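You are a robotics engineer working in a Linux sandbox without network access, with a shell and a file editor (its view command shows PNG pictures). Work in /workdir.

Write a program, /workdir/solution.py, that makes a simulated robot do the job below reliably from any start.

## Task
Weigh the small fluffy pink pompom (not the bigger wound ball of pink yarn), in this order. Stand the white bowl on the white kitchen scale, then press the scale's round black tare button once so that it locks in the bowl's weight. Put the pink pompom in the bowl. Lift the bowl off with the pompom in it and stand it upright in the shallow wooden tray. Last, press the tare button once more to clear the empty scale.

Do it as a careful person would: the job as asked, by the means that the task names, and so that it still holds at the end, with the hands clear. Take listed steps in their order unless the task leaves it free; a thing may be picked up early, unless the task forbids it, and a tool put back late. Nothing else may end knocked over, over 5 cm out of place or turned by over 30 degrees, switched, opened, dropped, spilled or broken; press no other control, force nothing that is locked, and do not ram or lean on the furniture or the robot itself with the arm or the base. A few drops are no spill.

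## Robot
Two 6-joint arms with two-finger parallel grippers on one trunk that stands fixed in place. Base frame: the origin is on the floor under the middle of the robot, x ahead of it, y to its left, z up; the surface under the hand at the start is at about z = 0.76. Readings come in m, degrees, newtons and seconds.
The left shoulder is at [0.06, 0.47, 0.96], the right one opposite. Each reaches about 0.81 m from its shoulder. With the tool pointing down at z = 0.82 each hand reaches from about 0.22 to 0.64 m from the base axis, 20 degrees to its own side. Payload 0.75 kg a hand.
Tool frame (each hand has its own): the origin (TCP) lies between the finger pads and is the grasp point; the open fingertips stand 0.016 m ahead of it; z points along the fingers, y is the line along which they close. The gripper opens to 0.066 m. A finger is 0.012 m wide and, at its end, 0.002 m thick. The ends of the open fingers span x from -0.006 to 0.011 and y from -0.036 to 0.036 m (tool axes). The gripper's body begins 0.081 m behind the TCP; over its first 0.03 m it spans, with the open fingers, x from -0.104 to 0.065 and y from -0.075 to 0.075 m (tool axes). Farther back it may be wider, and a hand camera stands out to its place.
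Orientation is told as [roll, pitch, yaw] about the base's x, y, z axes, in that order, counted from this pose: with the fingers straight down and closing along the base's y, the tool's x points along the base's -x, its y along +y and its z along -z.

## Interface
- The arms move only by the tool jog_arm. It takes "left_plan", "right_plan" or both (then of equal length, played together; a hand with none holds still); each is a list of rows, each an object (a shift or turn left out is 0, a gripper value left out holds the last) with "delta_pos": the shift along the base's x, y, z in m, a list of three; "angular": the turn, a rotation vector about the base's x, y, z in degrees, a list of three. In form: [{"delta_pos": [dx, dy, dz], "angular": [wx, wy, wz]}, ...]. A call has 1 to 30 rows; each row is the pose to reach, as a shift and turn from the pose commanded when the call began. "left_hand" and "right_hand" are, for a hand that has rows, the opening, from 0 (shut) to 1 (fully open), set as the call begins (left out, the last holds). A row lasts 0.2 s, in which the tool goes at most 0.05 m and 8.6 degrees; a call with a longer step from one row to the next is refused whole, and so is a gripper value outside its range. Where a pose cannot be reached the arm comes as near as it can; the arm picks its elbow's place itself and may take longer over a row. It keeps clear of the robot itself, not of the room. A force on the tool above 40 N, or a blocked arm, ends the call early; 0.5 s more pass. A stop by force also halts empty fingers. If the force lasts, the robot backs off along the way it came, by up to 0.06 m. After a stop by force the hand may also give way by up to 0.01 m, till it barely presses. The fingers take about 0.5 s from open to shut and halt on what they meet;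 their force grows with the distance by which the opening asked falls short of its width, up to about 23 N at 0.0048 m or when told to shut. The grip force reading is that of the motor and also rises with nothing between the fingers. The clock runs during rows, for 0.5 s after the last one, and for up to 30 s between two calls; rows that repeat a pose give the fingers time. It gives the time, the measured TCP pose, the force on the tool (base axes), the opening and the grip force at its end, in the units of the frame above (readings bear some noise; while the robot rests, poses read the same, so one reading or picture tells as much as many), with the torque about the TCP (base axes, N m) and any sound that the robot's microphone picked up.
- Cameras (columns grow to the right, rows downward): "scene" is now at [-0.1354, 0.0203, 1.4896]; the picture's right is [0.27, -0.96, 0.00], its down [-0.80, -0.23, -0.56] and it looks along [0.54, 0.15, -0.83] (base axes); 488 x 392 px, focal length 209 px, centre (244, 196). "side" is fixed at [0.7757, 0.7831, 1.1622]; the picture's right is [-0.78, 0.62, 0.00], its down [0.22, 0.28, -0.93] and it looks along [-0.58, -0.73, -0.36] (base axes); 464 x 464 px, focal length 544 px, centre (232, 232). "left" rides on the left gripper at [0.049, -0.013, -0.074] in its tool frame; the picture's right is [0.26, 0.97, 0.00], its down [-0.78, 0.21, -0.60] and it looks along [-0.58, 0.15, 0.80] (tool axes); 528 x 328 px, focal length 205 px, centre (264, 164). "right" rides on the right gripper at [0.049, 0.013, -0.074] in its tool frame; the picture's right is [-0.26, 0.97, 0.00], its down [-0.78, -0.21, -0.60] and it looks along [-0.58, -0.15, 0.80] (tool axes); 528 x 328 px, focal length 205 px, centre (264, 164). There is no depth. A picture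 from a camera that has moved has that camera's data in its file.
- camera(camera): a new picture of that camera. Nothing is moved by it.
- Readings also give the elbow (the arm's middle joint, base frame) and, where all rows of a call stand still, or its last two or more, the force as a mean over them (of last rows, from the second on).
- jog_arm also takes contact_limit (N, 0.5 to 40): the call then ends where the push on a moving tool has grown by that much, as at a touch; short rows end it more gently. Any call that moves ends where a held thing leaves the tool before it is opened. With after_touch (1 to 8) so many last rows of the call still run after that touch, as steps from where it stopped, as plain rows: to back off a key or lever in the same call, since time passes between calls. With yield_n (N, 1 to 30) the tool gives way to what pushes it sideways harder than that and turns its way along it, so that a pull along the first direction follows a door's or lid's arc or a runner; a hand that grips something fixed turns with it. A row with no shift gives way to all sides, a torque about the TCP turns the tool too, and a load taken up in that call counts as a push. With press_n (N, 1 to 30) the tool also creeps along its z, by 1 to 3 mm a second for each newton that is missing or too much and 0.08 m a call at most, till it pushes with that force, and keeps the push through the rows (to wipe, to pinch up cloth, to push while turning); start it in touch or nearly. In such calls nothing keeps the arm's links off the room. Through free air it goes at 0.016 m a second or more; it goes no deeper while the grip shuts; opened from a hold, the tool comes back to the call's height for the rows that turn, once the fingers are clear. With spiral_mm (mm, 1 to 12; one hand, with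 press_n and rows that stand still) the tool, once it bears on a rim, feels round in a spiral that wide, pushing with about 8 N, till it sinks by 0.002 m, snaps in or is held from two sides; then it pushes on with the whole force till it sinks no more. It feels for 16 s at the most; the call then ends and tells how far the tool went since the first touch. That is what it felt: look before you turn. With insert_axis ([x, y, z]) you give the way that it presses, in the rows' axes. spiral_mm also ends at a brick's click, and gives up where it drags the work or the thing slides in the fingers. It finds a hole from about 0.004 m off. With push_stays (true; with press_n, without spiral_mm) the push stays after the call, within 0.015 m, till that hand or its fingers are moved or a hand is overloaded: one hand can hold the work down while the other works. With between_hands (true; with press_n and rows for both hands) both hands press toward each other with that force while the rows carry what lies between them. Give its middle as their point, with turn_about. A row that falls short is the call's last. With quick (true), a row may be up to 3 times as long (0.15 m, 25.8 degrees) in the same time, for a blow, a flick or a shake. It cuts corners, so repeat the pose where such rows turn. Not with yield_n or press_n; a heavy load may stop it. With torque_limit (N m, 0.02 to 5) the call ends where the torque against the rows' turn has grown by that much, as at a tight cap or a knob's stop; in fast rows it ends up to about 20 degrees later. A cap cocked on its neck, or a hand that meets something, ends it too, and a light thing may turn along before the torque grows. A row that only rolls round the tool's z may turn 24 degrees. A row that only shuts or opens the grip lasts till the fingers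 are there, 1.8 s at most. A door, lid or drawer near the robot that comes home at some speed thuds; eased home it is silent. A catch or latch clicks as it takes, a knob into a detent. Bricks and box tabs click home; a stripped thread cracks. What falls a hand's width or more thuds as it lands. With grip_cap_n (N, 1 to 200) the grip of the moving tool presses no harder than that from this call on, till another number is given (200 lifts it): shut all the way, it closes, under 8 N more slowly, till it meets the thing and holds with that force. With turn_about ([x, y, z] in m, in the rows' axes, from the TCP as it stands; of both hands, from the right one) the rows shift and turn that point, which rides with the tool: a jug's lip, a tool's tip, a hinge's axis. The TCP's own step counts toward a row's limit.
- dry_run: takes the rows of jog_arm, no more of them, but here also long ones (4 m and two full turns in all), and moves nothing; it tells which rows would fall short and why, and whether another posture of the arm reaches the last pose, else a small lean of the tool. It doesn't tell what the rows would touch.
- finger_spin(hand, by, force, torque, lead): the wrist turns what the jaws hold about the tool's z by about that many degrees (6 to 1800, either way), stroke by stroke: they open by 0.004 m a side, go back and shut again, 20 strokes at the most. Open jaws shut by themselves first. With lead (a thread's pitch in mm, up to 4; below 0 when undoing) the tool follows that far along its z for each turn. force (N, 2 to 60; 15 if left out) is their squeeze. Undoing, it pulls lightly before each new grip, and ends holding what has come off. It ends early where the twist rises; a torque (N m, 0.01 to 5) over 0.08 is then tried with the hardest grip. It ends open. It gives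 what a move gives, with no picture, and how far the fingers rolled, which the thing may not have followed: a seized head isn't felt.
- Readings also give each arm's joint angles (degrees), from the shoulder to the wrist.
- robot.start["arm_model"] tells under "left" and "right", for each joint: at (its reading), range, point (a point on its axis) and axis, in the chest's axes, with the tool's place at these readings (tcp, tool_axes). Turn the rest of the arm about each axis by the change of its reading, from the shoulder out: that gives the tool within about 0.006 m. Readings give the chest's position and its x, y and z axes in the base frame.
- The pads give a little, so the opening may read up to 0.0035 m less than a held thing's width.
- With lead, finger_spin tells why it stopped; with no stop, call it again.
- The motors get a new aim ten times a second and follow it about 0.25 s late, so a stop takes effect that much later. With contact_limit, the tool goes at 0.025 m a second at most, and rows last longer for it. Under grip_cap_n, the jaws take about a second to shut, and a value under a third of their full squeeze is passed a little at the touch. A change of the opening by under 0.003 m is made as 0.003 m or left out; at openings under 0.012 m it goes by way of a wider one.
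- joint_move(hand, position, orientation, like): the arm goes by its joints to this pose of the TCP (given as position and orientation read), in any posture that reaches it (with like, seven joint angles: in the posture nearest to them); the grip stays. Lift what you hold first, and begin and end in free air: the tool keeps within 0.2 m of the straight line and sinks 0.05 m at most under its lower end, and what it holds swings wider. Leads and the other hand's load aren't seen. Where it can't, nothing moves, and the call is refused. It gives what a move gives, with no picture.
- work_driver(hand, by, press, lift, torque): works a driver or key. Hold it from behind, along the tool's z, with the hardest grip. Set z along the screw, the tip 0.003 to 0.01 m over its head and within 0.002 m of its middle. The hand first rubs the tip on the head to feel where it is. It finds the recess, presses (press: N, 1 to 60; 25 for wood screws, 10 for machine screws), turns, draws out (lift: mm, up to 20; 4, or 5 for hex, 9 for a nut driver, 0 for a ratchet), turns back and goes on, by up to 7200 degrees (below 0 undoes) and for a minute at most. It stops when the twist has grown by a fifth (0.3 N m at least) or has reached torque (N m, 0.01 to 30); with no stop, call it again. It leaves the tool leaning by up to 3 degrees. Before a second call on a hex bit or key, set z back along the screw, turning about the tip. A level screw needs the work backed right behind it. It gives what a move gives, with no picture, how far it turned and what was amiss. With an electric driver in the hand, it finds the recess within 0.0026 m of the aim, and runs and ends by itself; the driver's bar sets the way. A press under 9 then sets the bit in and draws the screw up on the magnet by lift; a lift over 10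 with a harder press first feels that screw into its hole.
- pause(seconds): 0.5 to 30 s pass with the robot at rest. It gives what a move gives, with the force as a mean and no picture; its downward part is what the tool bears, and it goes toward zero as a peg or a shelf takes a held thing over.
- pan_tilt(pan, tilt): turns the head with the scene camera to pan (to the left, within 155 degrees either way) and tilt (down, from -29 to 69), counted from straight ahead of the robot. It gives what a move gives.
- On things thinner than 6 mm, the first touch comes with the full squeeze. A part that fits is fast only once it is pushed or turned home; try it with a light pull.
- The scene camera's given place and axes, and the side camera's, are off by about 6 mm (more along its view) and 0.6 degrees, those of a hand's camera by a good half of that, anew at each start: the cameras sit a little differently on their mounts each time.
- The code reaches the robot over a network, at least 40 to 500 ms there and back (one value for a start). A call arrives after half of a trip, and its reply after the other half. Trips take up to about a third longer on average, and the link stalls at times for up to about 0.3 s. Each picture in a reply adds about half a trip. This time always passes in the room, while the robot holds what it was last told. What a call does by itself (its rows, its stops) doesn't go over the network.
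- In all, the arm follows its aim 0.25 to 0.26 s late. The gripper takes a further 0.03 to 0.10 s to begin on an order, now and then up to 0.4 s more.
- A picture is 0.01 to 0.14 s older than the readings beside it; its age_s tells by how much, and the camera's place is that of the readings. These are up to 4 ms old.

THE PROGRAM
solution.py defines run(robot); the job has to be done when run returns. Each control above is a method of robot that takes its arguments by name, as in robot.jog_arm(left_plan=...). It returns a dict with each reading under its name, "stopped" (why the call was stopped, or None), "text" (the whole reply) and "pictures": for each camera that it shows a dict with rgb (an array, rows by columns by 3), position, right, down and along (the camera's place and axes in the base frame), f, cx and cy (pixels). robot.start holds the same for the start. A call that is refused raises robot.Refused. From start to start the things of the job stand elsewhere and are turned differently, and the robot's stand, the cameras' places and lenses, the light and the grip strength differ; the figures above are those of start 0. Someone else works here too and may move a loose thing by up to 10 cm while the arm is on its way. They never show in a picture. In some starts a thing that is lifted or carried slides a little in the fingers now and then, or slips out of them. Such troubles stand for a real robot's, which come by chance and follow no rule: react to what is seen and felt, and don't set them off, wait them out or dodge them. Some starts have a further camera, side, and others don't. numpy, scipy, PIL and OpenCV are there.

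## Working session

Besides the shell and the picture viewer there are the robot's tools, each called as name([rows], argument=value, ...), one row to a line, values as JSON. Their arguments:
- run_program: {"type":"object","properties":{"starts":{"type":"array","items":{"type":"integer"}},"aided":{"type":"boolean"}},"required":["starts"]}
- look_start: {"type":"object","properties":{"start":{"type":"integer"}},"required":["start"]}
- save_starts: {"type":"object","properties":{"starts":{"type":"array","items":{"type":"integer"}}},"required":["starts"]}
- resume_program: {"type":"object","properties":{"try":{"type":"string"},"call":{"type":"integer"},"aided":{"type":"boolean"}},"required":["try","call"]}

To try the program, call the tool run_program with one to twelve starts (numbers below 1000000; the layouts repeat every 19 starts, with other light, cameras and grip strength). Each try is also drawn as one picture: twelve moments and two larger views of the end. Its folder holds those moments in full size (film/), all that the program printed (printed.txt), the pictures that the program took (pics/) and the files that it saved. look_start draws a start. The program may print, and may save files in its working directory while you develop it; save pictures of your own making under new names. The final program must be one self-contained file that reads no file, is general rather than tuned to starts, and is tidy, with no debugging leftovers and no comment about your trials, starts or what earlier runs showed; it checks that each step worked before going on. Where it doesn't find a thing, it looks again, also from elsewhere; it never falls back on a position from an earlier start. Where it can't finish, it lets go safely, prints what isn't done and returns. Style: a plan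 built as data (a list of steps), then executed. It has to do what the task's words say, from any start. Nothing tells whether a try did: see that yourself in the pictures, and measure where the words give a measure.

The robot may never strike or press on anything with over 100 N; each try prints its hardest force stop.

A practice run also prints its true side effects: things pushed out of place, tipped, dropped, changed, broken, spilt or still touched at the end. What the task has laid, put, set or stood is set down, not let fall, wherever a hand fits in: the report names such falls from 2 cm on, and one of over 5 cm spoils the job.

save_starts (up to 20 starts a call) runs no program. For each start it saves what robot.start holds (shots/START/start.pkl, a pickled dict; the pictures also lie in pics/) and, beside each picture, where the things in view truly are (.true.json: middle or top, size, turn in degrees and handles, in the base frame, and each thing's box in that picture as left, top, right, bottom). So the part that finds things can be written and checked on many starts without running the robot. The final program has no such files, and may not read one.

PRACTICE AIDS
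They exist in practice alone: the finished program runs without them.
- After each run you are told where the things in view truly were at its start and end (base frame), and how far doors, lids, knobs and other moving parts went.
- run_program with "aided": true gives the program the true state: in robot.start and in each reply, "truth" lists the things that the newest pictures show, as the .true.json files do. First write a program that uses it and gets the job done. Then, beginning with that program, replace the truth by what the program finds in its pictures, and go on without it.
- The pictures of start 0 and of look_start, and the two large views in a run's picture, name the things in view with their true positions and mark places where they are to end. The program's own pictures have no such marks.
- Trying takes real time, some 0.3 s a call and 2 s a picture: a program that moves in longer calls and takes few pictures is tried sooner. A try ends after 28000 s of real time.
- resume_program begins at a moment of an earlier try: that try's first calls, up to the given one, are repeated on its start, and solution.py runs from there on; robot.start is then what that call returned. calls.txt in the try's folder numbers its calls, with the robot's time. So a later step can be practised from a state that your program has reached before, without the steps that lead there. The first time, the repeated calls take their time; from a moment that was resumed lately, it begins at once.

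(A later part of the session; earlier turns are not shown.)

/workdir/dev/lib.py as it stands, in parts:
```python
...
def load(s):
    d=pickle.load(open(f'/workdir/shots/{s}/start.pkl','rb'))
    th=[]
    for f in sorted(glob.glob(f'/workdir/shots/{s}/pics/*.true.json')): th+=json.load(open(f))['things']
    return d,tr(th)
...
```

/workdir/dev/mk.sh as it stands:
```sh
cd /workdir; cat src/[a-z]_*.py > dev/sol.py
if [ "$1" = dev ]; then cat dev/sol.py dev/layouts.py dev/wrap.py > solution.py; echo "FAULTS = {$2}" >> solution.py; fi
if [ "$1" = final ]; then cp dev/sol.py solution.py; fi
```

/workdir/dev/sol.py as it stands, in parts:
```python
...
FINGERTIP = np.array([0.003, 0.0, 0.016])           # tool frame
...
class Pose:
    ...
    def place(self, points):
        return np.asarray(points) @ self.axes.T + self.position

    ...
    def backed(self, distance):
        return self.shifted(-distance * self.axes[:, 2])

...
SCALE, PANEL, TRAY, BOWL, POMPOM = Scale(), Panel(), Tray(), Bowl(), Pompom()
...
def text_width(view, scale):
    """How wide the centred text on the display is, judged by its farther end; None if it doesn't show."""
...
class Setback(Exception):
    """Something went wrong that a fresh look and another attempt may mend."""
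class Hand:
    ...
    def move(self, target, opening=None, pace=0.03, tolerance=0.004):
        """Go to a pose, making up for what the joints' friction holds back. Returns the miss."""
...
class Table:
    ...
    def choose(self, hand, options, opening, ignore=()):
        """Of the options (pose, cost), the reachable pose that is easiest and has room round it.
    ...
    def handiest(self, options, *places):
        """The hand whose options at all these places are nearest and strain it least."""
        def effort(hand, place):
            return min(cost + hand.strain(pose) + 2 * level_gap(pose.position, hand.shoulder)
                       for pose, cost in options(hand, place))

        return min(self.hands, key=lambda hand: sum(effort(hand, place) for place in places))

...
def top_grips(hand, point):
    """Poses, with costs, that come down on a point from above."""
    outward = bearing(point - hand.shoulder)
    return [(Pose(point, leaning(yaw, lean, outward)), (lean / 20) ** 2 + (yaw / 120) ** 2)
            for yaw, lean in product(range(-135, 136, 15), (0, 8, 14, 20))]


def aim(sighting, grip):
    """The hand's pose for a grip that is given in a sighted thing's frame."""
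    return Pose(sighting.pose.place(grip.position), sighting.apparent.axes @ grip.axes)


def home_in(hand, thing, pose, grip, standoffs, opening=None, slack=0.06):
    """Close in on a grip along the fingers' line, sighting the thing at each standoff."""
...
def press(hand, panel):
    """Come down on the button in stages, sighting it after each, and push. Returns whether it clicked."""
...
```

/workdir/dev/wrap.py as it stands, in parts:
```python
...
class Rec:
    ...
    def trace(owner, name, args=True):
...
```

```bash
cd /workdir && cat src/g_steps.py
```

```text
# ---------------------------------------------------------------- the actions

def rim_grips(hand, bowl):
    """Poses, with costs, that pinch the bowl's wall, the fingers lying along it."""
    outward = bearing(bowl.position - hand.shoulder)
    return [(bowl @ Pose(0.051 * UP - 0.070 * heading(outward + swing),
                         leaning(outward + swing + 90 * hand.side, 19, outward + swing)), (swing / 80) ** 2)
            for swing in range(-170, 181, 10)]


def top_grips(hand, point):
    """Poses, with costs, that come down on a point from above."""
    outward = bearing(point - hand.shoulder)
    return [(Pose(point, leaning(yaw, lean, outward)), (lean / 20) ** 2 + (yaw / 120) ** 2)
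            for yaw, lean in product(range(-135, 136, 15), (0, 8, 14, 20))]


def aim(sighting, grip):
    """The hand's pose for a grip that is given in a sighted thing's frame."""
    return Pose(sighting.pose.place(grip.position), sighting.apparent.axes @ grip.axes)


def home_in(hand, thing, pose, grip, standoffs, opening=None, slack=0.06):
    """Close in on a grip along the fingers' line, sighting the thing at each standoff."""
    sighting, view = Sighting(pose, pose, 0, 0), None
    for standoff in standoffs:
        hand.move(aim(sighting, grip).backed(standoff), opening)
        sighting, view = hand.spot(thing, sighting.pose, slack)
        slack = 0.02
        if level_gap(aim(sighting, grip).backed(standoff).position, hand.pose.position) > 0.01:
            hand.move(aim(sighting, grip).backed(standoff))
    return sighting, view


def enter(hand, thing, sighting, grip):
    """Go the last way in, and make sure that the thing lies between the fingers."""
    target = aim(sighting, grip)
    for _ in range(2):
        if hand.move(target, pace=SLOW_PACE) > 0.014:
            raise Setback(f"something is in the way to the {thing.name}")
        target = replace(target, position=aim(hand.spot(thing, sighting.pose, 0.02)[0], grip).position)
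        if length(target.position - hand.pose.position) < 0.009:
            return
    raise Setback(f"the fingers don't get round the {thing.name}")


def take_bowl(table, hand):
    """Pinch the bowl's rim. Returns the grip, and the bowl's pose in the arm's readings."""
    bowl = table.poses[BOWL]
    grip = bowl.inverse @ table.choose(hand, rim_grips(hand, bowl), RIM_OPENING, ignore=[BOWL])
    sighting = home_in(hand, BOWL, bowl, grip, (0.11, 0.055), RIM_OPENING)[0]
    enter(hand, BOWL, sighting, grip)
    hand.grasp(BOWL, FULL_GRIP)
    return grip, sighting.pose


def droop(hand, grip):
    """How much lower the carried bowl hangs than its grip was meant to hold it."""
    if hand.tighten():
        view = hand.look()
        meant = hand.pose @ grip.inverse
        sighting = fit(view, BOWL, meant, (0.004, 0.006, 0.1, 7), tries=16)
        if sighting.score > 0.6 and level_gap(sighting.apparent.position, meant.position) < 0.03:
            return max(0.0, (meant.position - sighting.apparent.position)[2])
    hand.trail = [hand.pose]
    raise Setback("the bowl hangs loose in the fingers")


def carry(hand, grip, target):
    """Take the bowl level to a pose, in short stretches so that a slide is felt in time."""
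    start, width, lift = hand.pose, None, 0.0
    shift, rotation = hand.way_to(target)
    for share in np.linspace(0, 1, 2 + int(length(shift) / STRETCH))[1:]:
        if width is None or abs(hand.width - width) > 0.0005 or not hand.firm:
            before, lift, width = lift, droop(hand, grip), hand.width
            if lift > before + 0.006:
                hand.move(hand.pose.shifted((lift - before) * UP), pace=CARRY_PACE)
        place = start.position + share * shift
        place[2] = target.position[2] + lift
        hand.move(Pose(place, turn(share * rotation) @ start.axes),
                  pace=CARRY_PACE, tolerance=0.03 if share < 1 else 0.005)


def stand_bowl(table, base):
    start, seat = table.poses[BOWL], Pose(table.poses[base].place(base.seat))
    hand = table.handiest(rim_grips, start, seat)
    ignore = [BOWL, POMPOM] if table.seated(POMPOM, BOWL) else [BOWL]
    end = table.choose(hand, rim_grips(hand, seat), RIM_OPENING, ignore)
    path = np.linspace(start.position, seat.position, 12)[:, None] * [1, 1, 0] + BOWL.hull[::3]
    height = next((z for z in TABLE + np.arange(0.05, 0.1, 0.005)
                   if table.clearance(path.reshape(-1, 3) + z * UP, ignore) > 0.024), TABLE + 0.1)

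    grip, bowl = take_bowl(table, hand)
    offset = bowl.position - start.position                 # from the head's view to the arm's readings
    upright = bowl.inverse @ hand.pose
    swing = turn((bearing(end.axes[:, 1]) - bearing(upright.axes[:, 1])) * UP)
    lifted = Pose(np.array([*start.position[:2], height]) + offset) @ upright
    hand.move(hand.pose.shifted((height - start.position[2]) * UP), pace=CARRY_PACE)
    if bowl.tilt >= LEAST_TILT:
        hand.move(lifted, pace=CARRY_PACE)
    for _ in range(4):
        over = Pose(np.array([*seat.position[:2], height]) + offset, swing) @ upright
        carry(hand, grip, over)
        lift = droop(hand, grip)
        carried = Pose(hand.pose.position - swing @ upright.position - offset - lift * UP)
        way = table.seat_from(carried, base)
        if way is None:
            break
        seat = Pose(np.array([*(carried.position + way)[:2], seat.position[2]]))
        if length(way) < 0.012:
            break
    if hand.lower(Pose(seat.position + offset + lift * UP, swing) @ upright) > 0.025:
        raise Setback(f"the bowl doesn't get down on the {base.name}")
    hand.release()


def lay_pompom(table, base):
    pompom, bowl = table.poses[POMPOM], table.poses[base]
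    opening, above = (IN_BOWL_OPENING, 0.010) if table.seated(POMPOM, base) else (FULL_OPENING, 0.003)
    middle = pompom.place((POMPOM.radius + above) * UP)
    inside = bowl.place(base.seat + (POMPOM.radius + above + 0.004) * UP)
    hand = table.handiest(top_grips, middle, inside)
    grip = pompom.inverse @ table.choose(hand, top_grips(hand, middle), opening, ignore=[POMPOM])
    drop = bowl.inverse @ table.choose(hand, top_grips(hand, inside), IN_BOWL_OPENING, ignore=[POMPOM])

    sighting = home_in(hand, POMPOM, pompom, grip, (0.14, 0.06), opening)[0]
    enter(hand, POMPOM, sighting, grip)
    hand.grasp(POMPOM, SOFT_GRIP)
    hand.move(hand.pose.backed(inside[2] + 0.085 - hand.pose.position[2]), pace=0.02, tolerance=0.01)
    bowl = bowl.shifted(sighting.pose.position - pompom.position)
    sighting = home_in(hand, base, bowl, drop, (0.085, 0.05))[0]
    if hand.lower(aim(sighting, drop)) > 0.014:
        raise Setback("the pompom doesn't get down into the bowl")
    hand.release()


def press(hand, panel):
    """Come down on the button in stages, sighting it after each, and push. Returns whether it clicked."""
    def way():
        return panel.place(SCALE.button) - hand.pose.place(FINGERTIP)

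    for _ in range(3):
        for standoff in (0.045, 0.028, 0.014):
            hand.jog(hand.pose.shifted(way()).backed(standoff), pace=SLOW_PACE)
            panel = hand.spot(PANEL, panel, 0.02)[0].pose
        if angle_between(way(), hand.pose.axes[:, 2]) < 20:
            beyond = hand.pose.shifted(way() + 0.03 * unit(way()))
            return any("click" in hand.jog(beyond, pace=0.005, contact_limit=force)["text"]
                       for force in (8, 12, 18, 28))
    raise Setback("the fingertips don't get over the button")


def tare(table):
    """Press the button once, unless the display shows that the scale is cleared already."""
    scale = table.poses[SCALE]
    button = scale.place(SCALE.button)
    hand = table.handiest(top_grips, button)
    pose = table.choose(hand, top_grips(hand, button), 0.0, ignore=[SCALE])
    grip = scale.inverse @ pose @ Pose(-FINGERTIP)

    sighting, view = home_in(hand, PANEL, scale, grip, [0.10], opening=0.0)
    if shows_zero(view, sighting):
        return
    clicked = press(hand, sighting.pose)
    hand.move(aim(sighting, grip).backed(0.10), tolerance=0.01)
    for _ in range(3):
        table.robot.pause(seconds=1.0)
        view = hand.look()
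        zero = shows_zero(view, search(view, PANEL, sighting.pose.position, (0.03, 0.03), sighting.pose))
        if zero or (clicked and zero is None):
            return
    raise Setback("the display doesn't show zero")


def shows_zero(view, panel):
    """Whether the display's text is down to one digit; None where it can't be read."""
    width = text_width(view, panel.apparent) if panel else None
    return None if width is None else width < 0.036


# ------------------------------------------------------------------- the plan

@dataclass
class Step:
    text: str
    place: tuple = ()           # (thing, where it is to be put); empty for a press of the button
    given: tuple = ()           # such pairs that must still hold from the steps before


PLAN = [
    Step("stand the bowl on the scale", place=(BOWL, SCALE)),
    Step("tare the scale with the bowl on it", given=((BOWL, SCALE),)),
    Step("put the pompom in the bowl", place=(POMPOM, BOWL), given=((BOWL, SCALE),)),
    Step("stand the bowl in the tray", place=(BOWL, TRAY), given=((POMPOM, BOWL),)),
    Step("clear the empty scale", given=((BOWL, TRAY), (POMPOM, BOWL))),
]
ATTEMPTS = 6


def confirm(table, pairs, needed):
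    table.survey(*needed)
    for thing, base in pairs:
        if not table.seated(thing, base):
            raise Setback(f"the {thing.name} isn't in its place")


def put(table, thing, base, needed):
    (stand_bowl if thing is BOWL else lay_pompom)(table, base)
    confirm(table, [(thing, base)], needed)


def attempt(table, step):
    needed = {*(step.place or [SCALE]), *sum(step.given, ())}
    table.survey(*needed)
    for thing, base in step.given:
        if not table.seated(thing, base):
            put(table, thing, base, needed)
    if step.place:
        put(table, *step.place, needed)
    else:
        tare(table)
        confirm(table, step.given, needed)


def stand_clear(table, problems):
    """Set down what the hands hold, and take them away from the things."""
    for hand in table.hands:
        for action in (hand.put_back, hand.release, hand.park):
            try:
                if hand.load or action == hand.park:
                    action()
            except problems as problem:
                print(f"While standing clear: {problem}.")


def run(robot):
    table, problems = Table(robot), (Setback, robot.Refused)
    for number, step in enumerate(PLAN):
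        for _ in range(ATTEMPTS):
            try:
                attempt(table, step)
                break
            except problems as problem:
                print(f"Trying to {step.text}: {problem}.")
                stand_clear(table, problems)
        else:
            print("Not done: " + "; ".join(rest.text for rest in PLAN[number:]) + ".")
            return
        print(f"Done: {step.text}.")
    stand_clear(table, problems)
```

```bash
cd /workdir && cat dev/audit.py && cat dev/wrap.py | head -120 && python dev/audit.py 015 016 017 018 2>&1 | cut -c1-220
```

```text
import sys,glob,re,numpy as np
for d in sorted(sum((glob.glob('/workdir/runs/%s*'%a) for a in sys.argv[1:]),[])):
    t=open(d+'/trace.txt').read()
    sc=lambda n:[float(x) for x in re.findall(r"search %s = S\(.*? s(\S+) v"%n,t)]
    w=[float(x) for x in re.findall(r" w (0\.0[012]\d*) [23]\d",t) if float(x)>0.004]
    heard=re.findall(r"heard: (\w+)",t)
    print(d.split('_')[-1],heard,'txt',[int(float(x)*1000) if x!='None' else x for x in re.findall(r"text_width  = (\S+)",t)],
      'min b/p/t/s/pom',[min(sc(n)) for n in ('bowl',"scale's button",'tray','scale','pompom')],'w',min(w),max(w),
      'low',[int(float(x)*1000) for x in re.findall(r"lower \w+ = (\S+)",t)],'None',re.findall(r"(?:search|seat_from) (\w+)[^=\n]*= None",t),'pr',t.count('contact_limit'))


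# ---- dev wrapper
import pickle, time, sys, traceback
_run = run
PROBE = False
class Rec:
    def __init__(s, robot):
        s.r = robot; s.start = robot.start; s.Refused = robot.Refused; s.log = []; s.f = open('trace.txt', 'w'); s.T = {}
        s.truth(robot.start); s.carries = 0; s.fault = None
        if FAULTS and 'cereal bowl' in s.T:
            k = int(np.argmin([np.hypot(*(np.array(b[:2]) - s.T['cereal bowl']['centre'][:2])) + np.hypot(*(np.array(b[2:]) - s.T['wooden tray']['centre'][:2])) for b in LAYOUTS]))
            s.fault = FAULTS.get(k)
    def truth(s, r):
        for t in r.get('truth', []):
            if t['name'] == 'pompom' and t['top_z'] - t['centre'][2] > 0.026: continue
            if 'centre' in t: s.T[t['name']] = t
    def say(s, *a): print(*a, file=s.f, flush=True)
    def __getattr__(s, name):
        def call(**kw):
            if name == 'jog_arm' and s.fault:
                h = 'left' if 'left_plan' in kw else 'right'; rows = kw[h + '_plan']; d = np.array(rows[-1]['delta_pos'])
                last = next((x for n, k, x in reversed(s.log) if n == 'jog_arm'), s.start)
                if kw.get(h + '_hand') == 0 and 'grip_cap_n' in kw: s.carries += 1; s.origin = np.array(last[h + '_position'])
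                elif s.carries == s.fault[0] and 0.004 < last[h + '_width'] < 0.02 and h + '_hand' not in kw:
                    gone = [np.hypot(*(np.array(last[h + '_position']) + row['delta_pos'] - s.origin)[:2]) for row in rows]
                    if gone[-1] > s.fault[1]:
                        k, s.fault = next(i for i, g in enumerate(gone) if g > s.fault[1]), None
                        s.say('  ## FAULT')
                        call(**{h + '_plan': rows[:k + 1]})
                        still = [{'delta_pos': [0, 0, 0], 'angular': [0, 0, 0]}]
                        call(**{h + '_plan': still * 4, h + '_hand': 0.6})
                        return call(**{h + '_plan': still * 4, h + '_hand': 0.0})
            r = getattr(s.r, name)(**kw); s.truth(r)
            s.log.append((name, kw, {k: v for k, v in r.items()}))
            if name == 'jog_arm':
                h = 'left' if 'left_plan' in kw else 'right'; row = kw[h + '_plan'][-1]
                extra = [l[:110] for l in r['text'].split('\n') if not l.startswith(('left_', 'right_', 'chest', 'head', 'time_s')) and 'joints allow' not in l]
                s.say(len(s.log), 't%.0f' % r['time_s'], h[0], 'd', np.round(np.array(row['delta_pos']) * 1000).astype(int), np.round(row['angular']).astype(int),
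                      {k: v for k, v in kw.items() if 'plan' not in k}, '->', r[h + '_position'], 'F', r[h + '_ft_force'], 'w', r[h + '_width'], round(r[h + '_finger_force']), next((('B', t['centre'], t['tilt']) for t in r.get('truth', []) if t['name'] == 'cereal bowl' and 0.004 < r[h + '_width'] < 0.03), ''), extra or '')
                if PROBE and 'click' in r['text']:
                    pr = s.r.camera(camera=h); s.log.append(('probe', {'camera': h}, dict(pr)))
            elif name == 'camera':
                s.say(len(s.log), 'PIC', kw['camera'], [(k[:4], s.T[k]['centre'], s.T[k].get('tilt')) for k in ('cereal bowl', 'pompom', 'wooden tray', 'kitchen scale') if k in s.T])
            elif name == 'dry_run': s.say(len(s.log), 'DRY', r['text'][:100])
            return r
        return call
def run(robot):
    R = Rec(robot); g = globals()
    def show(o):
        if isinstance(o, Sighting): return 'S(%s yaw%.0f tilt%.0f slant%s s%.2f v%.2f)' % (np.round(o.pose.position, 4), bearing(o.pose.axes[:, 0]), o.pose.tilt, np.round(turn_vector(o.slant)[:2]), o.score, o.visible)
        if isinstance(o, Pose): return 'P(%s %s)' % (np.round(o.position, 4), np.round(Rotation.from_matrix(o.axes @ FINGERS_DOWN).as_euler('xyz', degrees=True)))
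        if isinstance(o, (np.ndarray, float)): return str(np.round(o, 4))
        return getattr(o, 'name', None) or (str(o) if o is None or isinstance(o, (bool, np.bool_)) else '')
    def trace(owner, name, args=True):
        f = owner[name] if isinstance(owner, dict) else getattr(owner, name)
        def w(*a, **k):
            try: o = f(*a, **k)
            except Setback as e:
                if name == 'attempt': R.say('  !! SETBACK', e)
                raise
            R.say('   ', name, ' '.join(getattr(x, 'name', '') for x in a).strip(), '=', show(o)); return o
        if isinstance(owner, dict): owner[name] = w
        else: setattr(owner, name, w)
    for n in ('search', 'text_width', 'droop', 'attempt'): trace(g, n)
    for n in ('choose', 'seat_from', 'seated'): trace(Table, n)
    for n in ('lower', 'calibrate'): trace(Hand, n)
    try: _run(R)
    finally: pickle.dump((robot.start, R.log), open('rec.pkl', 'wb'))
start103 ['click', 'click'] txt [48, 28, 49, 28] min b/p/t/s/pom [0.67, 0.9, 0.83, 0.89, 0.8] w 0.0091 0.0101 low [3, 1, 2] None [] pr 4
start104 ['click', 'click'] txt [48, 28, 49, 28] min b/p/t/s/pom [0.83, 0.89, 0.98, 0.94, 0.92] w 0.0095 0.0101 low [5, 1, 1] None [] pr 2
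start105 ['click', 'click'] txt [48, 28, 48, 28] min b/p/t/s/pom [0.81, 0.9, 0.86, 0.89, 0.83] w 0.0089 0.0178 low [12, 7, 0, 1] None [] pr 2
start106 ['click', 'click'] txt [47, 28, 49, 28] min b/p/t/s/pom [0.77, 0.78, 0.8, 0.9, 0.84] w 0.0087 0.009 low [5, 1, 2] None [] pr 2
start107 ['click', 'click'] txt [48, 28, 47, 28] min b/p/t/s/pom [0.78, 0.87, 0.88, 0.89, 0.92] w 0.0096 0.0107 low [5, 3, 2] None [] pr 2
start108 ['click', 'click'] txt [48, 29, 49, 28] min b/p/t/s/pom [0.74, 0.77, 0.8, 0.81, 0.76] w 0.0093 0.0102 low [5, 2, 2] None [] pr 3
start109 ['click', 'click'] txt [48, 28, 48, 28] min b/p/t/s/pom [0.69, 0.85, 0.87, 0.92, 0.79] w 0.0092 0.0099 low [6, 1, 2] None [] pr 4
start110 ['click', 'click'] txt [48, 28, 47, 28] min b/p/t/s/pom [0.77, 0.9, 0.83, 0.89, 0.84] w 0.0094 0.0108 low [5, 6, 3] None [] pr 2
start111 ['click', 'click'] txt [48, 28, 49, 28] min b/p/t/s/pom [0.8, 0.92, 0.88, 0.93, 0.84] w 0.0086 0.0097 low [3, 2, 7] None [] pr 2
start112 ['click', 'click'] txt [47, 28, 48, 28] min b/p/t/s/pom [0.71, 0.78, 0.79, 0.88, 0.81] w 0.0095 0.0097 low [6, 1, 0] None [] pr 2
start113 ['click', 'click'] txt [48, 28, 49, 28] min b/p/t/s/pom [0.83, 0.81, 0.87, 0.89, 0.88] w 0.0086 0.0099 low [4, 3, 0] None [] pr 4
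start114 ['click', 'click'] txt [48, 28, 49, 28] min b/p/t/s/pom [0.76, 0.9, 0.89, 0.89, 0.92] w 0.0085 0.0099 low [4, 2, 3] None [] pr 2
start115 ['click', 'click'] txt [48, 28, 49, 28] min b/p/t/s/pom [0.78, 0.69, 0.68, 0.91, 0.83] w 0.0091 0.0101 low [4, 2, 0] None [] pr 5
start116 ['click', 'click'] txt [48, 28, 49, 28] min b/p/t/s/pom [0.67, 0.93, 0.89, 0.91, 0.92] w 0.0097 0.0099 low [4, 2, 2] None [] pr 2
start117 ['click', 'click'] txt [48, 28, 49, 28] min b/p/t/s/pom [0.68, 0.85, 0.8, 0.9, 0.78] w 0.0097 0.0098 low [4, 1, 2] None ['bowl', 'tray'] pr 2
start118 ['click', 'click'] txt [48, 28, 48, 28] min b/p/t/s/pom [0.74, 0.91, 0.91, 0.92, 0.89] w 0.0096 0.0104 low [6, 3, 1] None [] pr 2
start119 ['click', 'click'] txt [47, 28, 48, 28] min b/p/t/s/pom [0.7, 0.91, 0.71, 0.86, 0.87] w 0.0088 0.0175 low [6, 3, 1] None [] pr 2
start120 ['click', 'click'] txt [48, 28, 47, 28] min b/p/t/s/pom [0.8, 0.73, 0.81, 0.88, 0.89] w 0.0096 0.01 low [2, 3, 2] None [] pr 2
start10009 ['click', 'click'] txt [49, 29, 49, 29] min b/p/t/s/pom [0.83, 0.95, 0.84, 0.92, 0.82] w 0.0091 0.0182 low [5, 3, 35, 2] None [] pr 2
start11110 ['click', 'click'] txt [49, 29, 49, 29] min b/p/t/s/pom [0.76, 0.96, 0.86, 0.92, 0.81] w 0.0093 0.0099 low [7, 1, 2] None [] pr 2
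start1201 ['click', 'click'] txt ['None', 'None', 49, 29] min b/p/t/s/pom [0.77, 0.96, 0.9, 0.89, 0.9] w 0.0096 0.0186 low [15, 3, 3, 3] None [] pr 2
start12211 ['click', 'click'] txt [49, 29, 47, 29] min b/p/t/s/pom [0.81, 0.96, 0.9, 0.91, 0.87] w 0.0096 0.01 low [8, 2, 3] None [] pr 2
start13312 ['click', 'click'] txt [47, 29, 49, 29] min b/p/t/s/pom [0.82, 0.96, 0.83, 0.94, 0.94] w 0.0098 0.0109 low [4, 2, 1] None [] pr 3
start2302 ['click', 'click'] txt [49, 29, 49, 29] min b/p/t/s/pom [0.8, 0.86, 0.69, 0.81, 0.85] w 0.0088 0.0099 low [7, 1, 2] None [] pr 2
start3403 ['click', 'click'] txt [49, 29, 49, 29] min b/p/t/s/pom [0.81, 0.91, 0.75, 0.89, 0.84] w 0.0091 0.0157 low [49, 5, 1, 1] None [] pr 2
start4504 ['click', 'click'] txt [49, 29, 49, 29] min b/p/t/s/pom [0.81, 0.95, 0.73, 0.91, 0.74] w 0.0089 0.01 low [5, 2, 1] None [] pr 2
start5605 ['click', 'click'] txt [47, 29, 49, 29] min b/p/t/s/pom [0.73, 0.96, 0.73, 0.88, 0.85] w 0.0087 0.0099 low [6, 2, 31, 4] None [] pr 4
start6706 ['click', 'click'] txt [49, 29, 47, 29] min b/p/t/s/pom [0.88, 0.96, 0.97, 0.83, 0.88] w 0.0092 0.0119 low [3, 3, 0] None [] pr 4
start7807 ['click', 'click'] txt [47, 29, 49, 29] min b/p/t/s/pom [0.82, 0.96, 0.88, 0.89, 0.85] w 0.0098 0.0099 low [5, 1, 1] None [] pr 4
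start8908 ['click', 'click'] txt [49, 29, 49, 29] min b/p/t/s/pom [0.68, 0.96, 0.78, 0.81, 0.71] w 0.0089 0.0184 low [10, 2, 2, 7] None [] pr 2
start108961 ['click', 'click'] txt [49, 29, 49, 29] min b/p/t/s/pom [0.78, 0.95, 0.75, 0.97, 0.84] w 0.0099 0.011 low [5, 2, 1] None [] pr 4
start20021 ['click', 'click'] txt [49, 29, 49, 29] min b/p/t/s/pom [0.79, 0.95, 0.94, 0.94, 0.85] w 0.0092 0.0102 low [7, 0, 1] None [] pr 2
start220079 ['click', 'click'] txt [49, 29, 49, 29] min b/p/t/s/pom [0.8, 0.95, 0.91, 0.9, 0.87] w 0.0088 0.0098 low [4, 2, 1] None ['bowl'] pr 3
start31139 ['click', 'click'] txt [49, 29, 49, 29] min b/p/t/s/pom [0.78, 0.96, 0.8, 0.92, 0.85] w 0.0091 0.0097 low [4, 1, 0] None [] pr 4
start331199 ['click', 'click'] txt [49, 29, 49, 29] min b/p/t/s/pom [0.85, 0.95, 0.95, 0.91, 0.94] w 0.0095 0.0098 low [3, 3, 1] None [] pr 4
start42257 ['click', 'click'] txt [49, 29, 49, 29] min b/p/t/s/pom [0.73, 0.94, 0.8, 0.94, 0.91] w 0.0095 0.0099 low [3, 2, 0] None [] pr 4
start442319 ['click', 'click'] txt [47, 'None', 49, 29] min b/p/t/s/pom [0.8, 0.93, 0.8, 0.89, 0.71] w 0.0089 0.0096 low [5, 1, 3] None [] pr 2
start53381 ['click', 'click'] txt [49, 29, 49, 29] min b/p/t/s/pom [0.8, 0.92, 0.84, 0.8, 0.87] w 0.0086 0.0096 low [5, 1, 2] None ['bowl'] pr 2
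start64499 ['click', 'click'] txt [49, 29, 49, 29] min b/p/t/s/pom [0.81, 0.95, 0.87, 0.9, 0.87] w 0.01 0.01 low [5, 6, 4] None [] pr 2
start75617 ['click', 'click'] txt [49, 29, 49, 29] min b/p/t/s/pom [0.65, 0.85, 0.72, 0.81, 0.82] w 0.0088 0.0106 low [6, 0, 7] None ['tray', 'tray'] pr 4
start86729 ['click', 'click'] txt [49, 29, 49, 29] min b/p/t/s/pom [0.76, 0.95, 0.89, 0.82, 0.85] w 0.0091 0.0152 low [8, 2, 42, 6] None [] pr 2
start97847 ['click', 'click'] txt [49, 29, 49, 29] min b/p/t/s/pom [0.8, 0.96, 0.86, 0.92, 0.85] w 0.009 0.0101 low [4, 3, 4] None [] pr 2
```

```bash
cd /workdir && cat dev/e_absent.py; cat dev/e_text.py; ls shots | wc -l; nproc
```

```text
import sys; sys.path.insert(0,'/workdir/dev')
from ev import *
from multiprocessing import Pool
cv2.setNumThreads(1)
S=importlib.import_module(sys.argv[1])
def one(a):
    i,k=a; r=SET[i]; v=view_of(S,r); rng=np.random.default_rng(i*10+k); t=traced(r)
    g=t[0]+S.heading(rng.uniform(0,360))*rng.uniform(0.03,0.11)
    s=S.search(v,S.BOWL,g,(0.06,0.06),S.Pose(g))
    if not s: return i,'none',S.level_gap(g,t[0]),0
    if S.level_gap(s.pose.position,g)>0.06: return i,'beyond',S.level_gap(g,t[0]),s.score
    return i,('ok' if S.level_gap(s.pose.position,t[0])<0.012 else 'WRONG'),S.level_gap(g,t[0]),s.score,s.visible,S.level_gap(s.pose.position,t[0])
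ids=[i for i,r in enumerate(SET) if r['cam']!='scene' and traced(r) and traced(r)[3]>0.8 and SET[i-1]['cam']=='scene' and traced(r)[2]<5]
with Pool(2) as p: res=p.map(one,[(i,k) for i in ids for k in range(3)],chunksize=8)
import collections; print(collections.Counter(x[1] for x in res))
for x in res:
    if x[1]=='WRONG': print(x[0],np.round(x[2:],3))
import sys,pickle,numpy as np,cv2; sys.path.insert(0,'/workdir/dev'); import sol as S
from e_panel2 import items,mk
R=pickle.load(open('/workdir/dev/panel_fit.pkl','rb')); tiles=[]; out=[]
for it,r in zip(items,R):
    if not it['tw'] or it['tw']=='None': continue
    v,_=mk(it); A=S.Pose(*r[3])
    across, along = np.linspace(-0.008, 0.008, 17), np.linspace(-0.0285, 0.0285, 58)
    grid = np.stack(np.meshgrid(across, along, [0.0], indexing="ij"), -1)[:, :, 0] + S.SCALE.display
    sh=v.sample(v.shade,v.project(A.place(grid))); dk=np.percentile(sh,75)-sh.min(0); th=.5*np.percentile(dk,90)
    z=float(it['tw'])<0.036
    left=dk[along>0.008]; far=dk[along>0.016]
    out.append((z,(left.max() if z else far.max())/th,th,S.text_width(v,A),it['run'],it['n'],sh))
for z in (True,False):
    o=sorted([x for x in out if x[0]==z],key=lambda x:x[1]*(-1 if z else 1))
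    print(z,len(o),[(round(x[1],2),round(x[2],2),round(x[3],3),x[4]) for x in o[:6]],'widths',np.round(np.percentile([x[3] for x in o],[0,100]),3))
    tiles.append(np.hstack([cv2.resize(np.pad((np.exp(x[6])-20)[::-1,::-1],1).clip(0,255).astype(np.uint8),None,fx=3,fy=3) for x in o[:6]]))
cv2.imwrite('/workdir/dev/m1.png',np.vstack(tiles))
19
2
```

```bash
cd /workdir && cp -r src src_bak_018 && python - <<'EOF'
p='src/g_steps.py'
s=open(p).read()
a=s.index("def tare(table):"); b=s.index("# ------------------------------------------------------------------- the plan")
new='''def read_display(hand, panel, grip):
    """Sight the button, and read whether the display's text is down to one digit (None: unreadable)."""
    for standoff in (0.10, 0.06):
        sighting, view = home_in(hand, PANEL, panel, grip, [standoff], opening=0.0)
        panel, width = sighting.pose, text_width(view, sighting.apparent)
        if width is not None:
            return sighting, width < 0.036
    return sighting, None


def tare(table):
    """Press the button once, unless the display shows that the scale is cleared already."""
    scale = table.poses[SCALE]
    button = scale.place(SCALE.button)
    hand = table.handiest(top_grips, button)
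    pose = table.choose(hand, top_grips(hand, button), 0.0, ignore=[SCALE])
    grip = scale.inverse @ pose @ Pose(-FINGERTIP)

    sighting, zero = read_display(hand, scale, grip)
    if zero:
        return
    clicked = press(hand, sighting.pose)
    hand.move(aim(sighting, grip).backed(0.10), tolerance=0.01)
    for _ in range(3):
        table.robot.pause(seconds=1.0)
        zero = read_display(hand, sighting.pose, grip)[1]
        if zero or (clicked and zero is None):
            return
    raise Setback("the display doesn't show zero")


'''
open(p,'w').write(s[:a]+new+s[b:])
EOF
bash dev/mk.sh dev "" && python -c "import ast;ast.parse(open('/workdir/solution.py').read())" && awk 'length>110' dev/sol.py | head; grep -n "shows_zero" dev/*.py src/*.py
```

```text
dev/sol_c.py:895:    if shows_zero(view, sighting):
dev/sol_c.py:904:        zero = shows_zero(view, search(view, PANEL, sighting.pose.position, (0.03, 0.03), sighting.pose))
dev/sol_c.py:910:def shows_zero(view, panel):
dev/sol_d.py:899:    if shows_zero(view, sighting):
dev/sol_d.py:908:        zero = shows_zero(view, search(view, PANEL, sighting.pose.position, (0.03, 0.03), sighting.pose))
dev/sol_d.py:914:def shows_zero(view, panel):
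dev/sol_old.py:892:    if shows_zero(view, sighting):
dev/sol_old.py:901:        zero = shows_zero(view, search(view, PANEL, sighting.pose.position, (0.03, 0.03), sighting.pose))
dev/sol_old.py:907:def shows_zero(view, panel):
```

run_program(starts=[1201,442319,550007,561019])

```text
start 1201: the program ran to its end; ended at 169 s after 144 calls; force stops 0; side effects: none; picture: runs/019_start1201/film.png
truly, at the start (base frame, m): cereal bowl middle [0.389, -0.167, 0.794], turned 104.0 degrees; kitchen scale pan top [0.448, 0.05, 0.778], turned -90.0 degrees; kitchen scale tare button middle [0.344, -0.005, 0.779], slid to -0.0 (shut 0.0, open 0.002); pompom middle [0.424, 0.197, 0.78]; bowl top [0.389, -0.167, 0.768], turned 104.0 degrees; wooden tray top [0.39, 0.425, 0.763], turned 75.0 degrees; pompom tie middle [0.479, 0.197, 0.764]; kitchen scale middle [0.43, 0.05, 0.769], turned -90.0 degrees; cream second upper arch middle [0.589, 0.26, 0.781], turned to 168.0 degrees (shut 0.0, open 180.0); wooden tray middle [0.39, 0.425, 0.775], turned 75.0 degrees; cream second lower arch middle [0.589, 0.26, 0.772], turned to 168.0 degrees (shut 0.0, open 180.0); pompom middle [0.659, 0.198, 0.786]; pompom maker half middle [0.672, 0.264, 0.785], turned 1.0 degrees; pompom maker middle [0.672, 0.264, 0.768], turned 1.0 degrees; pompom hanging loop middle [0.675, 0.149, 0.765]; short pompom tie middle [0.705, 0.194, 0.763]
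truly, at the end (base frame, m): cereal bowl middle [0.394, 0.432, 0.798], turned 90.0 degrees; kitchen scale pan top [0.448, 0.05, 0.778], turned -90.0 degrees; kitchen scale tare button middle [0.344, -0.005, 0.779], slid to -0.0 (shut 0.0, open 0.002); pompom middle [0.4, 0.422, 0.792]; bowl top [0.394, 0.432, 0.772], turned 90.0 degrees; wooden tray top [0.39, 0.425, 0.763], turned 75.0 degrees; pompom tie middle [0.405, 0.447, 0.778]; wooden tray middle [0.39, 0.425, 0.775], turned 75.0 degrees; index card middle [0.525, -0.355, 0.761], turned -87.0 degrees; pompom maker half middle [0.55, 0.56, 0.785], turned -78.0 degrees; red first upper arch middle [0.544, 0.555, 0.782], turned to 0.0 degrees (shut 0.0, open 180.0); red first lower arch middle [0.544, 0.555, 0.771], turned to 0.0 degrees (shut 0.0, open 180.0); ink pad middle [0.565, -0.5, 0.768], turned -90.0 degrees; cream second upper arch middle [0.589, 0.26, 0.781], turned to 168.0 degrees (shut 0.0, open 180.0); cream second lower arch middle [0.589, 0.26, 0.772], turned to 168.0 degrees (shut 0.0, open 180.0); rubber stamp middle [0.63, -0.395, 0.798], turned -84.0 degrees
truly, parts that move: kitchen scale tare button slides from 0 (shut) to 2 (open) mm: -0 at the start, -0 to 2 on the way, -0 at the end; cream second upper arch turns from 0 (shut) to 180 (open) degrees: 168 at the start, 168 to 168 on the way, 168 at the end; cream second lower arch turns from 0 (shut) to 180 (open) degrees: 168 at the start, 168 to 168 on the way, 168 at the end; red first upper arch turns from 0 (shut) to 180 (open) degrees: 0 at the start, 0 to 0 on the way, 0 at the end; red first lower arch turns from 0 (shut) to 180 (open) degrees: 0 at the start, 0 to 0 on the way, 0 at the end; yarn winder spindle turns from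 0 (shut) to 360 (open) degrees: 0 at the start, 0 to 0 on the way, 0 at the end; orange first upper arch turns from 0 (shut) to 180 (open) degrees: 0 at the start, 0 to 0 on the way, 0 at the end; orange first lower arch turns from 0 (shut) to 180 (open) degrees: 0 at the start, 0 to 0 on the way, 0 at the end
Done: stand the bowl on the scale.
Done: tare the scale with the bowl on it.
Done: put the pompom in the bowl.
Done: stand the bowl in the tray.
Done: clear the empty scale.

start 442319: the program ran to its end; ended at 173 s after 151 calls; force stops 0; side effects: none; picture: runs/019_start442319/film.png
truly, at the start (base frame, m): cereal bowl middle [0.37, -0.181, 0.794], turned 170.0 degrees; kitchen scale pan top [0.448, 0.05, 0.778], turned -90.0 degrees; kitchen scale tare button middle [0.344, -0.005, 0.779], slid to -0.0 (shut 0.0, open 0.002); pompom middle [0.424, 0.197, 0.78]; bowl top [0.37, -0.181, 0.768], turned 170.0 degrees; wooden tray top [0.327, 0.44, 0.763], turned -68.0 degrees; kitchen scale middle [0.43, 0.05, 0.769], turned -90.0 degrees; pompom tie middle [0.479, 0.197, 0.764]; index card middle [0.525, -0.355, 0.761], turned -87.0 degrees; wooden tray middle [0.327, 0.44, 0.775], turned -68.0 degrees; cream second upper arch middle [0.589, 0.26, 0.781], turned to 168.0 degrees (shut 0.0, open 180.0); cream second lower arch middle [0.589, 0.26, 0.772], turned to 168.0 degrees (shut 0.0, open 180.0); loose yarn middle [0.657, -0.221, 0.773]; pompom middle [0.659, 0.198, 0.786]
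truly, at the end (base frame, m): cereal bowl middle [0.327, 0.443, 0.798], turned 156.0 degrees; kitchen scale pan top [0.448, 0.05, 0.778], turned -90.0 degrees; kitchen scale tare button middle [0.344, -0.005, 0.779], slid to -0.0 (shut 0.0, open 0.002); pompom middle [0.33, 0.445, 0.793]; bowl top [0.327, 0.443, 0.772], turned 156.0 degrees; wooden tray top [0.327, 0.44, 0.763], turned -68.0 degrees; pompom tie middle [0.352, 0.458, 0.784]; wooden tray middle [0.327, 0.44, 0.775], turned -68.0 degrees; pompom maker half middle [0.55, 0.56, 0.785], turned -78.0 degrees; red first upper arch middle [0.544, 0.555, 0.782], turned to 0.0 degrees (shut 0.0, open 180.0); index card middle [0.525, -0.355, 0.761], turned -87.0 degrees; red first lower arch middle [0.544, 0.555, 0.771], turned to 0.0 degrees (shut 0.0, open 180.0); ink pad middle [0.565, -0.5, 0.768], turned -90.0 degrees; red second lower arch middle [0.556, 0.565, 0.771], turned to -0.0 degrees (shut 0.0, open 180.0); cream second upper arch middle [0.589, 0.26, 0.781], turned to 168.0 degrees (shut 0.0, open 180.0); cream second lower arch middle [0.589, 0.26, 0.772], turned to 168.0 degrees (shut 0.0, open 180.0)
truly, parts that move: kitchen scale tare button slides from 0 (shut) to 2 (open) mm: -0 at the start, -0 to 2 on the way, -0 at the end; cream second upper arch turns from 0 (shut) to 180 (open) degrees: 168 at the start, 168 to 168 on the way, 168 at the end; cream second lower arch turns from 0 (shut) to 180 (open) degrees: 168 at the start, 168 to 168 on the way, 168 at the end; red first upper arch turns from 0 (shut) to 180 (open) degrees: 0 at the start, 0 to 0 on the way, 0 at the end; red second lower arch turns from 0 (shut) to 180 (open) degrees: -0 at the start, -0 to -0 on the way,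 -0 at the end; red first lower arch turns from 0 (shut) to 180 (open) degrees: 0 at the start, 0 to 0 on the way, 0 at the end; yarn winder spindle turns from 0 (shut) to 360 (open) degrees: 0 at the start, 0 to 0 on the way, 0 at the end; orange first upper arch turns from 0 (shut) to 180 (open) degrees: 0 at the start, 0 to 0 on the way, 0 at the end
Done: stand the bowl on the scale.
Done: tare the scale with the bowl on it.
Done: put the pompom in the bowl.
Done: stand the bowl in the tray.
Done: clear the empty scale.

start 550007: the program ran to its end; ended at 192 s after 158 calls; force stops 0; side effects: none; picture: runs/019_start550007/film.png
truly, at the start (base frame, m): cereal bowl middle [0.383, -0.323, 0.794], turned -90.0 degrees; kitchen scale pan top [0.448, 0.0, 0.778], turned -90.0 degrees; kitchen scale tare button middle [0.344, -0.055, 0.779], slid to -0.0 (shut 0.0, open 0.002); pompom middle [0.424, 0.147, 0.78]; bowl top [0.383, -0.323, 0.768], turned -90.0 degrees; wooden tray top [0.322, 0.384, 0.763], turned -89.0 degrees; kitchen scale middle [0.43, 0.0, 0.769], turned -90.0 degrees; pompom tie middle [0.479, 0.147, 0.764]; wooden tray middle [0.322, 0.384, 0.775], turned -89.0 degrees
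truly, at the end (base frame, m): cereal bowl middle [0.324, 0.387, 0.798], turned -101.0 degrees; kitchen scale pan top [0.448, 0.0, 0.778], turned -90.0 degrees; kitchen scale tare button middle [0.344, -0.055, 0.779], slid to -0.0 (shut 0.0, open 0.002); pompom middle [0.331, 0.382, 0.792]; bowl top [0.324, 0.387, 0.772], turned -101.0 degrees; wooden tray top [0.322, 0.384, 0.763], turned -89.0 degrees; pompom tie middle [0.334, 0.407, 0.779]; wooden tray middle [0.322, 0.384, 0.775], turned -89.0 degrees; index card middle [0.525, -0.405, 0.761], turned -87.0 degrees; pompom maker half middle [0.55, 0.51, 0.785], turned -78.0 degrees; red first upper arch middle [0.544, 0.505, 0.782], turned to 0.0 degrees (shut 0.0, open 180.0); red first lower arch middle [0.544, 0.505, 0.771], turned to 0.0 degrees (shut 0.0, open 180.0); pompom maker middle [0.55, 0.51, 0.768], turned -78.0 degrees; ink pad middle [0.565, -0.55, 0.768], turned -90.0 degrees; rubber stamp middle [0.63, -0.445, 0.798], turned -84.0 degrees; orange first upper arch middle [0.549, 0.654, 0.781], turned to 0.0 degrees (shut 0.0, open 180.0)
truly, parts that move: kitchen scale tare button slides from 0 (shut) to 2 (open) mm: -0 at the start, -0 to 2 on the way, -0 at the end; red first upper arch turns from 0 (shut) to 180 (open) degrees: 0 at the start, 0 to 0 on the way, 0 at the end; red first lower arch turns from 0 (shut) to 180 (open) degrees: 0 at the start, 0 to 0 on the way, 0 at the end; orange first upper arch turns from 0 (shut) to 180 (open) degrees: 0 at the start, 0 to 0 on the way, 0 at the end; yarn winder spindle turns from 0 (shut) to 360 (open) degrees: 0 at the start, 0 to 0 on the way, 0 at the end; yarn winder crank turns from 0 (shut) to 360 (open) degrees: 0 at the start, 0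 to 0 on the way, 0 at the end; cream second upper arch turns from 0 (shut) to 180 (open) degrees: 168 at the start, 168 to 168 on the way, 168 at the end; cream second lower arch turns from 0 (shut) to 180 (open) degrees: 168 at the start, 168 to 168 on the way, 168 at the end
Done: stand the bowl on the scale.
Done: tare the scale with the bowl on it.
Done: put the pompom in the bowl.
Done: stand the bowl in the tray.
Done: clear the empty scale.

start 561019: the program ran to its end; ended at 242 s after 155 calls; force stops 0; side effects: none; picture: runs/019_start561019/film.png
truly, at the start (base frame, m): cereal bowl middle [0.448, -0.243, 0.794], turned 16.0 degrees; kitchen scale pan top [0.448, 0.0, 0.778], turned -90.0 degrees; kitchen scale tare button middle [0.344, -0.055, 0.779], slid to -0.0 (shut 0.0, open 0.002); pompom middle [0.424, 0.147, 0.78]; bowl top [0.448, -0.243, 0.768], turned 16.0 degrees; wooden tray top [0.37, 0.325, 0.763], turned 160.0 degrees; kitchen scale middle [0.43, 0.0, 0.769], turned -90.0 degrees; pompom tie middle [0.479, 0.147, 0.764]; wooden tray middle [0.37, 0.325, 0.775], turned 160.0 degrees; cream second upper arch middle [0.589, 0.21, 0.781], turned to 168.0 degrees (shut 0.0, open 180.0); cream second lower arch middle [0.589, 0.21, 0.772], turned to 168.0 degrees (shut 0.0, open 180.0); pompom middle [0.659, 0.148, 0.786]; pompom maker half middle [0.672, 0.214, 0.785], turned 1.0 degrees; pompom hanging loop middle [0.675, 0.099, 0.765]; pompom maker middle [0.672, 0.214, 0.768], turned 1.0 degrees
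truly, at the end (base frame, m): cereal bowl middle [0.368, 0.332, 0.798], turned 48.0 degrees; kitchen scale pan top [0.448, 0.0, 0.778], turned -90.0 degrees; kitchen scale tare button middle [0.344, -0.055, 0.779], slid to -0.0 (shut 0.0, open 0.002); pompom middle [0.382, 0.331, 0.792]; bowl top [0.368, 0.332, 0.772], turned 48.0 degrees; wooden tray top [0.37, 0.325, 0.763], turned 160.0 degrees; pompom tie middle [0.371, 0.348, 0.777]; wooden tray middle [0.37, 0.325, 0.775], turned 160.0 degrees; index card middle [0.525, -0.405, 0.761], turned -87.0 degrees; pompom maker half middle [0.55, 0.51, 0.785], turned -78.0 degrees; red first upper arch middle [0.544, 0.505, 0.782], turned to 0.0 degrees (shut 0.0, open 180.0); red first lower arch middle [0.544, 0.505, 0.771], turned to 0.0 degrees (shut 0.0, open 180.0); ink pad middle [0.565, -0.55, 0.768], turned -90.0 degrees; rubber stamp middle [0.63, -0.445, 0.798], turned -84.0 degrees; orange first upper arch middle [0.549, 0.654, 0.781], turned to 0.0 degrees (shut 0.0, open 180.0); pompom maker half middle [0.565, 0.655, 0.785], turned -98.0 degrees
truly, parts that move: kitchen scale tare button slides from 0 (shut) to 2 (open) mm: -0 at the start, -0 to 2 on the way, -0 at the end; cream second upper arch turns from 0 (shut) to 180 (open) degrees: 168 at the start, 168 to 168 on the way, 168 at the end; cream second lower arch turns from 0 (shut) to 180 (open) degrees: 168 at the start, 168 to 168 on the way, 168 at the end; red first upper arch turns from 0 (shut) to 180 (open) degrees: 0 at the start, 0 to 0 on the way, 0 at the end; red first lower arch turns from 0 (shut) to 180 (open) degrees: 0 at the start, 0 to 0 on the way, 0 at the end; orange first upper arch turns from 0 (shut) to 180 (open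) degrees: 0 at the start, 0 to 0 on the way, 0 at the end; yarn winder spindle turns from 0 (shut) to 360 (open) degrees: 0 at the start, 0 to 0 on the way, 0 at the end; yarn winder crank turns from 0 (shut) to 360 (open) degrees: 0 at the start, 0 to 0 on the way, 0 at the end
Done: stand the bowl on the scale.
Done: tare the scale with the bowl on it.
Done: put the pompom in the bowl.
Done: stand the bowl in the tray.
Done: clear the empty scale.
```

```bash
cd /workdir && python dev/audit.py 019 2>&1 | cut -c1-220; grep -n "text_width" -B4 runs/019_start1201/trace.txt | cut -c1-200 | head -50
```

```text
start1201 ['click', 'click'] txt [47, 'None', 'None', 49, 29] min b/p/t/s/pom [0.78, 0.96, 0.91, 0.9, 0.91] w 0.0098 0.0107 low [4, 2, 2] None [] pr 2
start442319 ['click', 'click'] txt [47, 'None', 'None', 49, 29] min b/p/t/s/pom [0.79, 0.94, 0.86, 0.91, 0.7] w 0.0089 0.0096 low [4, 3, 2] None [] pr 2
start550007 ['click', 'click'] txt [49, 29, 49, 29] min b/p/t/s/pom [0.73, 0.93, 0.95, 0.92, 0.92] w 0.0084 0.0098 low [6, 3, 1] None [] pr 2
start561019 ['click', 'click'] txt [49, 29, 49, 29] min b/p/t/s/pom [0.75, 0.96, 0.8, 0.89, 0.93] w 0.009 0.0098 low [5, 3, 1] None [] pr 4
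66-39 t50 l d [  41 -419 -155] [  1   0 -60] {'left_hand': 0.0} -> [0.3387, 0.0051, 0.896] F [-12.1, 20.3, -2.7] w 0.0 26  
67-40 t51 l d [ 5 -7  1] [ 0  0 -1] {'left_hand': 0.0} -> [0.3442, -0.0031, 0.8961] F [-13.4, 23.8, -4.5] w 0.0 25  
68-41 PIC left []
69-    search scale's button = S([0.4318 0.0456 0.759 ] yaw-1 tilt0 slant[ 1. -2.] s1.00 v0.69)
70:    text_width  = 0.047
--
82-50 t61 l d [-1 -1 17] [-1 -1  0] {} -> [0.3436, -0.014, 0.9003] F [13.3, -24.0, -0.3] w 0.0 26  
83-52 t63 l d [ 3  4 -4] [-1  2  0] {'left_hand': 0.0} -> [0.3452, -0.0121, 0.8985] F [15.7, -27.1, 1.5] w 0.0 26  
84-53 PIC left []
85-    search scale's button = S([0.4323 0.0446 0.7595] yaw-1 tilt0 slant[ 1. -1.] s1.00 v0.63)
86:    text_width  = None
87-54 t64 l d [  1   1 -42] [0 0 0] {'left_hand': 0.0} -> [0.346, -0.0103, 0.8717] F [6.1, -12.9, 3.4] w 0.0 25  
88-55 t65 l d [  1  -1 -15] [1 0 0] {'left_hand': 0.0} -> [0.3469, -0.0108, 0.8598] F [-13.9, 23.9, -1.7] w 0.0 25  
89-56 PIC left []
90-    search scale's button = S([0.4316 0.0449 0.7593] yaw-1 tilt0 slant[ 1. -2.] s1.00 v0.61)
91:    text_width  = None
--
210-    choose left = P([0.3428 0.0012 0.781 ] [  0.   0. -15.])
211-126 t151 l d [  41 -424 -155] [  0   0 -15] {'left_hand': 0.0} -> [0.3449, 0.0023, 0.9] F [-12.8, 23.2, -3.7] w 0.0 24  
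212-127 PIC left []
213-    search scale's button = S([0.4305 0.0486 0.7596] yaw-1 tilt0 slant[ 0. -2.] s1.00 v1.00)
214:    text_width  = 0.049
--
228-139 t164 l d [  0   2 -11] [1 1 0] {'left_hand': 0.0} -> [0.3476, -0.0067, 0.9075] F [4.9, -6.1, 3.4] w 0.0 25  
229-140 t165 l d [ -1   1 -11] [1 0 0] {'left_hand': 0.0} -> [0.3475, -0.0064, 0.9036] F [1.1, -1.2, 3.6] w 0.0 24  
230-141 PIC left []
231-    search scale's button = S([0.4303 0.048  0.7596] yaw-1 tilt0 slant[ 0. -2.] s0.96 v1.00)
232:    text_width  = 0.029
```

```bash
cd /workdir && ls runs/019_start1201/pics | head -20; python - <<'EOF'
import pickle,cv2,numpy as np
st,log=pickle.load(open('/workdir/runs/019_start1201/rec.pkl','rb'))
ims=[log[n-1][2]['pictures']['left']['rgb'] for n in (41,53,56)]
st,log=pickle.load(open('/workdir/runs/019_start442319/rec.pkl','rb'))
import re
t=open('/workdir/runs/019_start442319/trace.txt').read().split('\n')
ns=[int(t[i-2].split()[0]) for i,l in enumerate(t) if 'text_width' in l and 'PIC' in t[i-2]]
print(ns)
ims+=[log[n-1][2]['pictures']['left']['rgb'] for n in ns[:3]]
im=np.vstack([np.hstack(ims[:3]),np.hstack(ims[3:6])])
cv2.imwrite('/workdir/dev/m1.png',np.asarray(im,np.uint8)[...,::-1])
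EOF
```

```text
000_left.json
000_left.png
000_right.json
000_right.png
000_scene.json
000_scene.png
000_side.json
000_side.png
005_scene.json
005_scene.png
010_right.json
010_right.png
015_right.json
015_right.png
017_right.json
017_right.png
022_right.json
022_right.png
032_right.json
032_right.png
[42, 54, 57, 134, 148]
```

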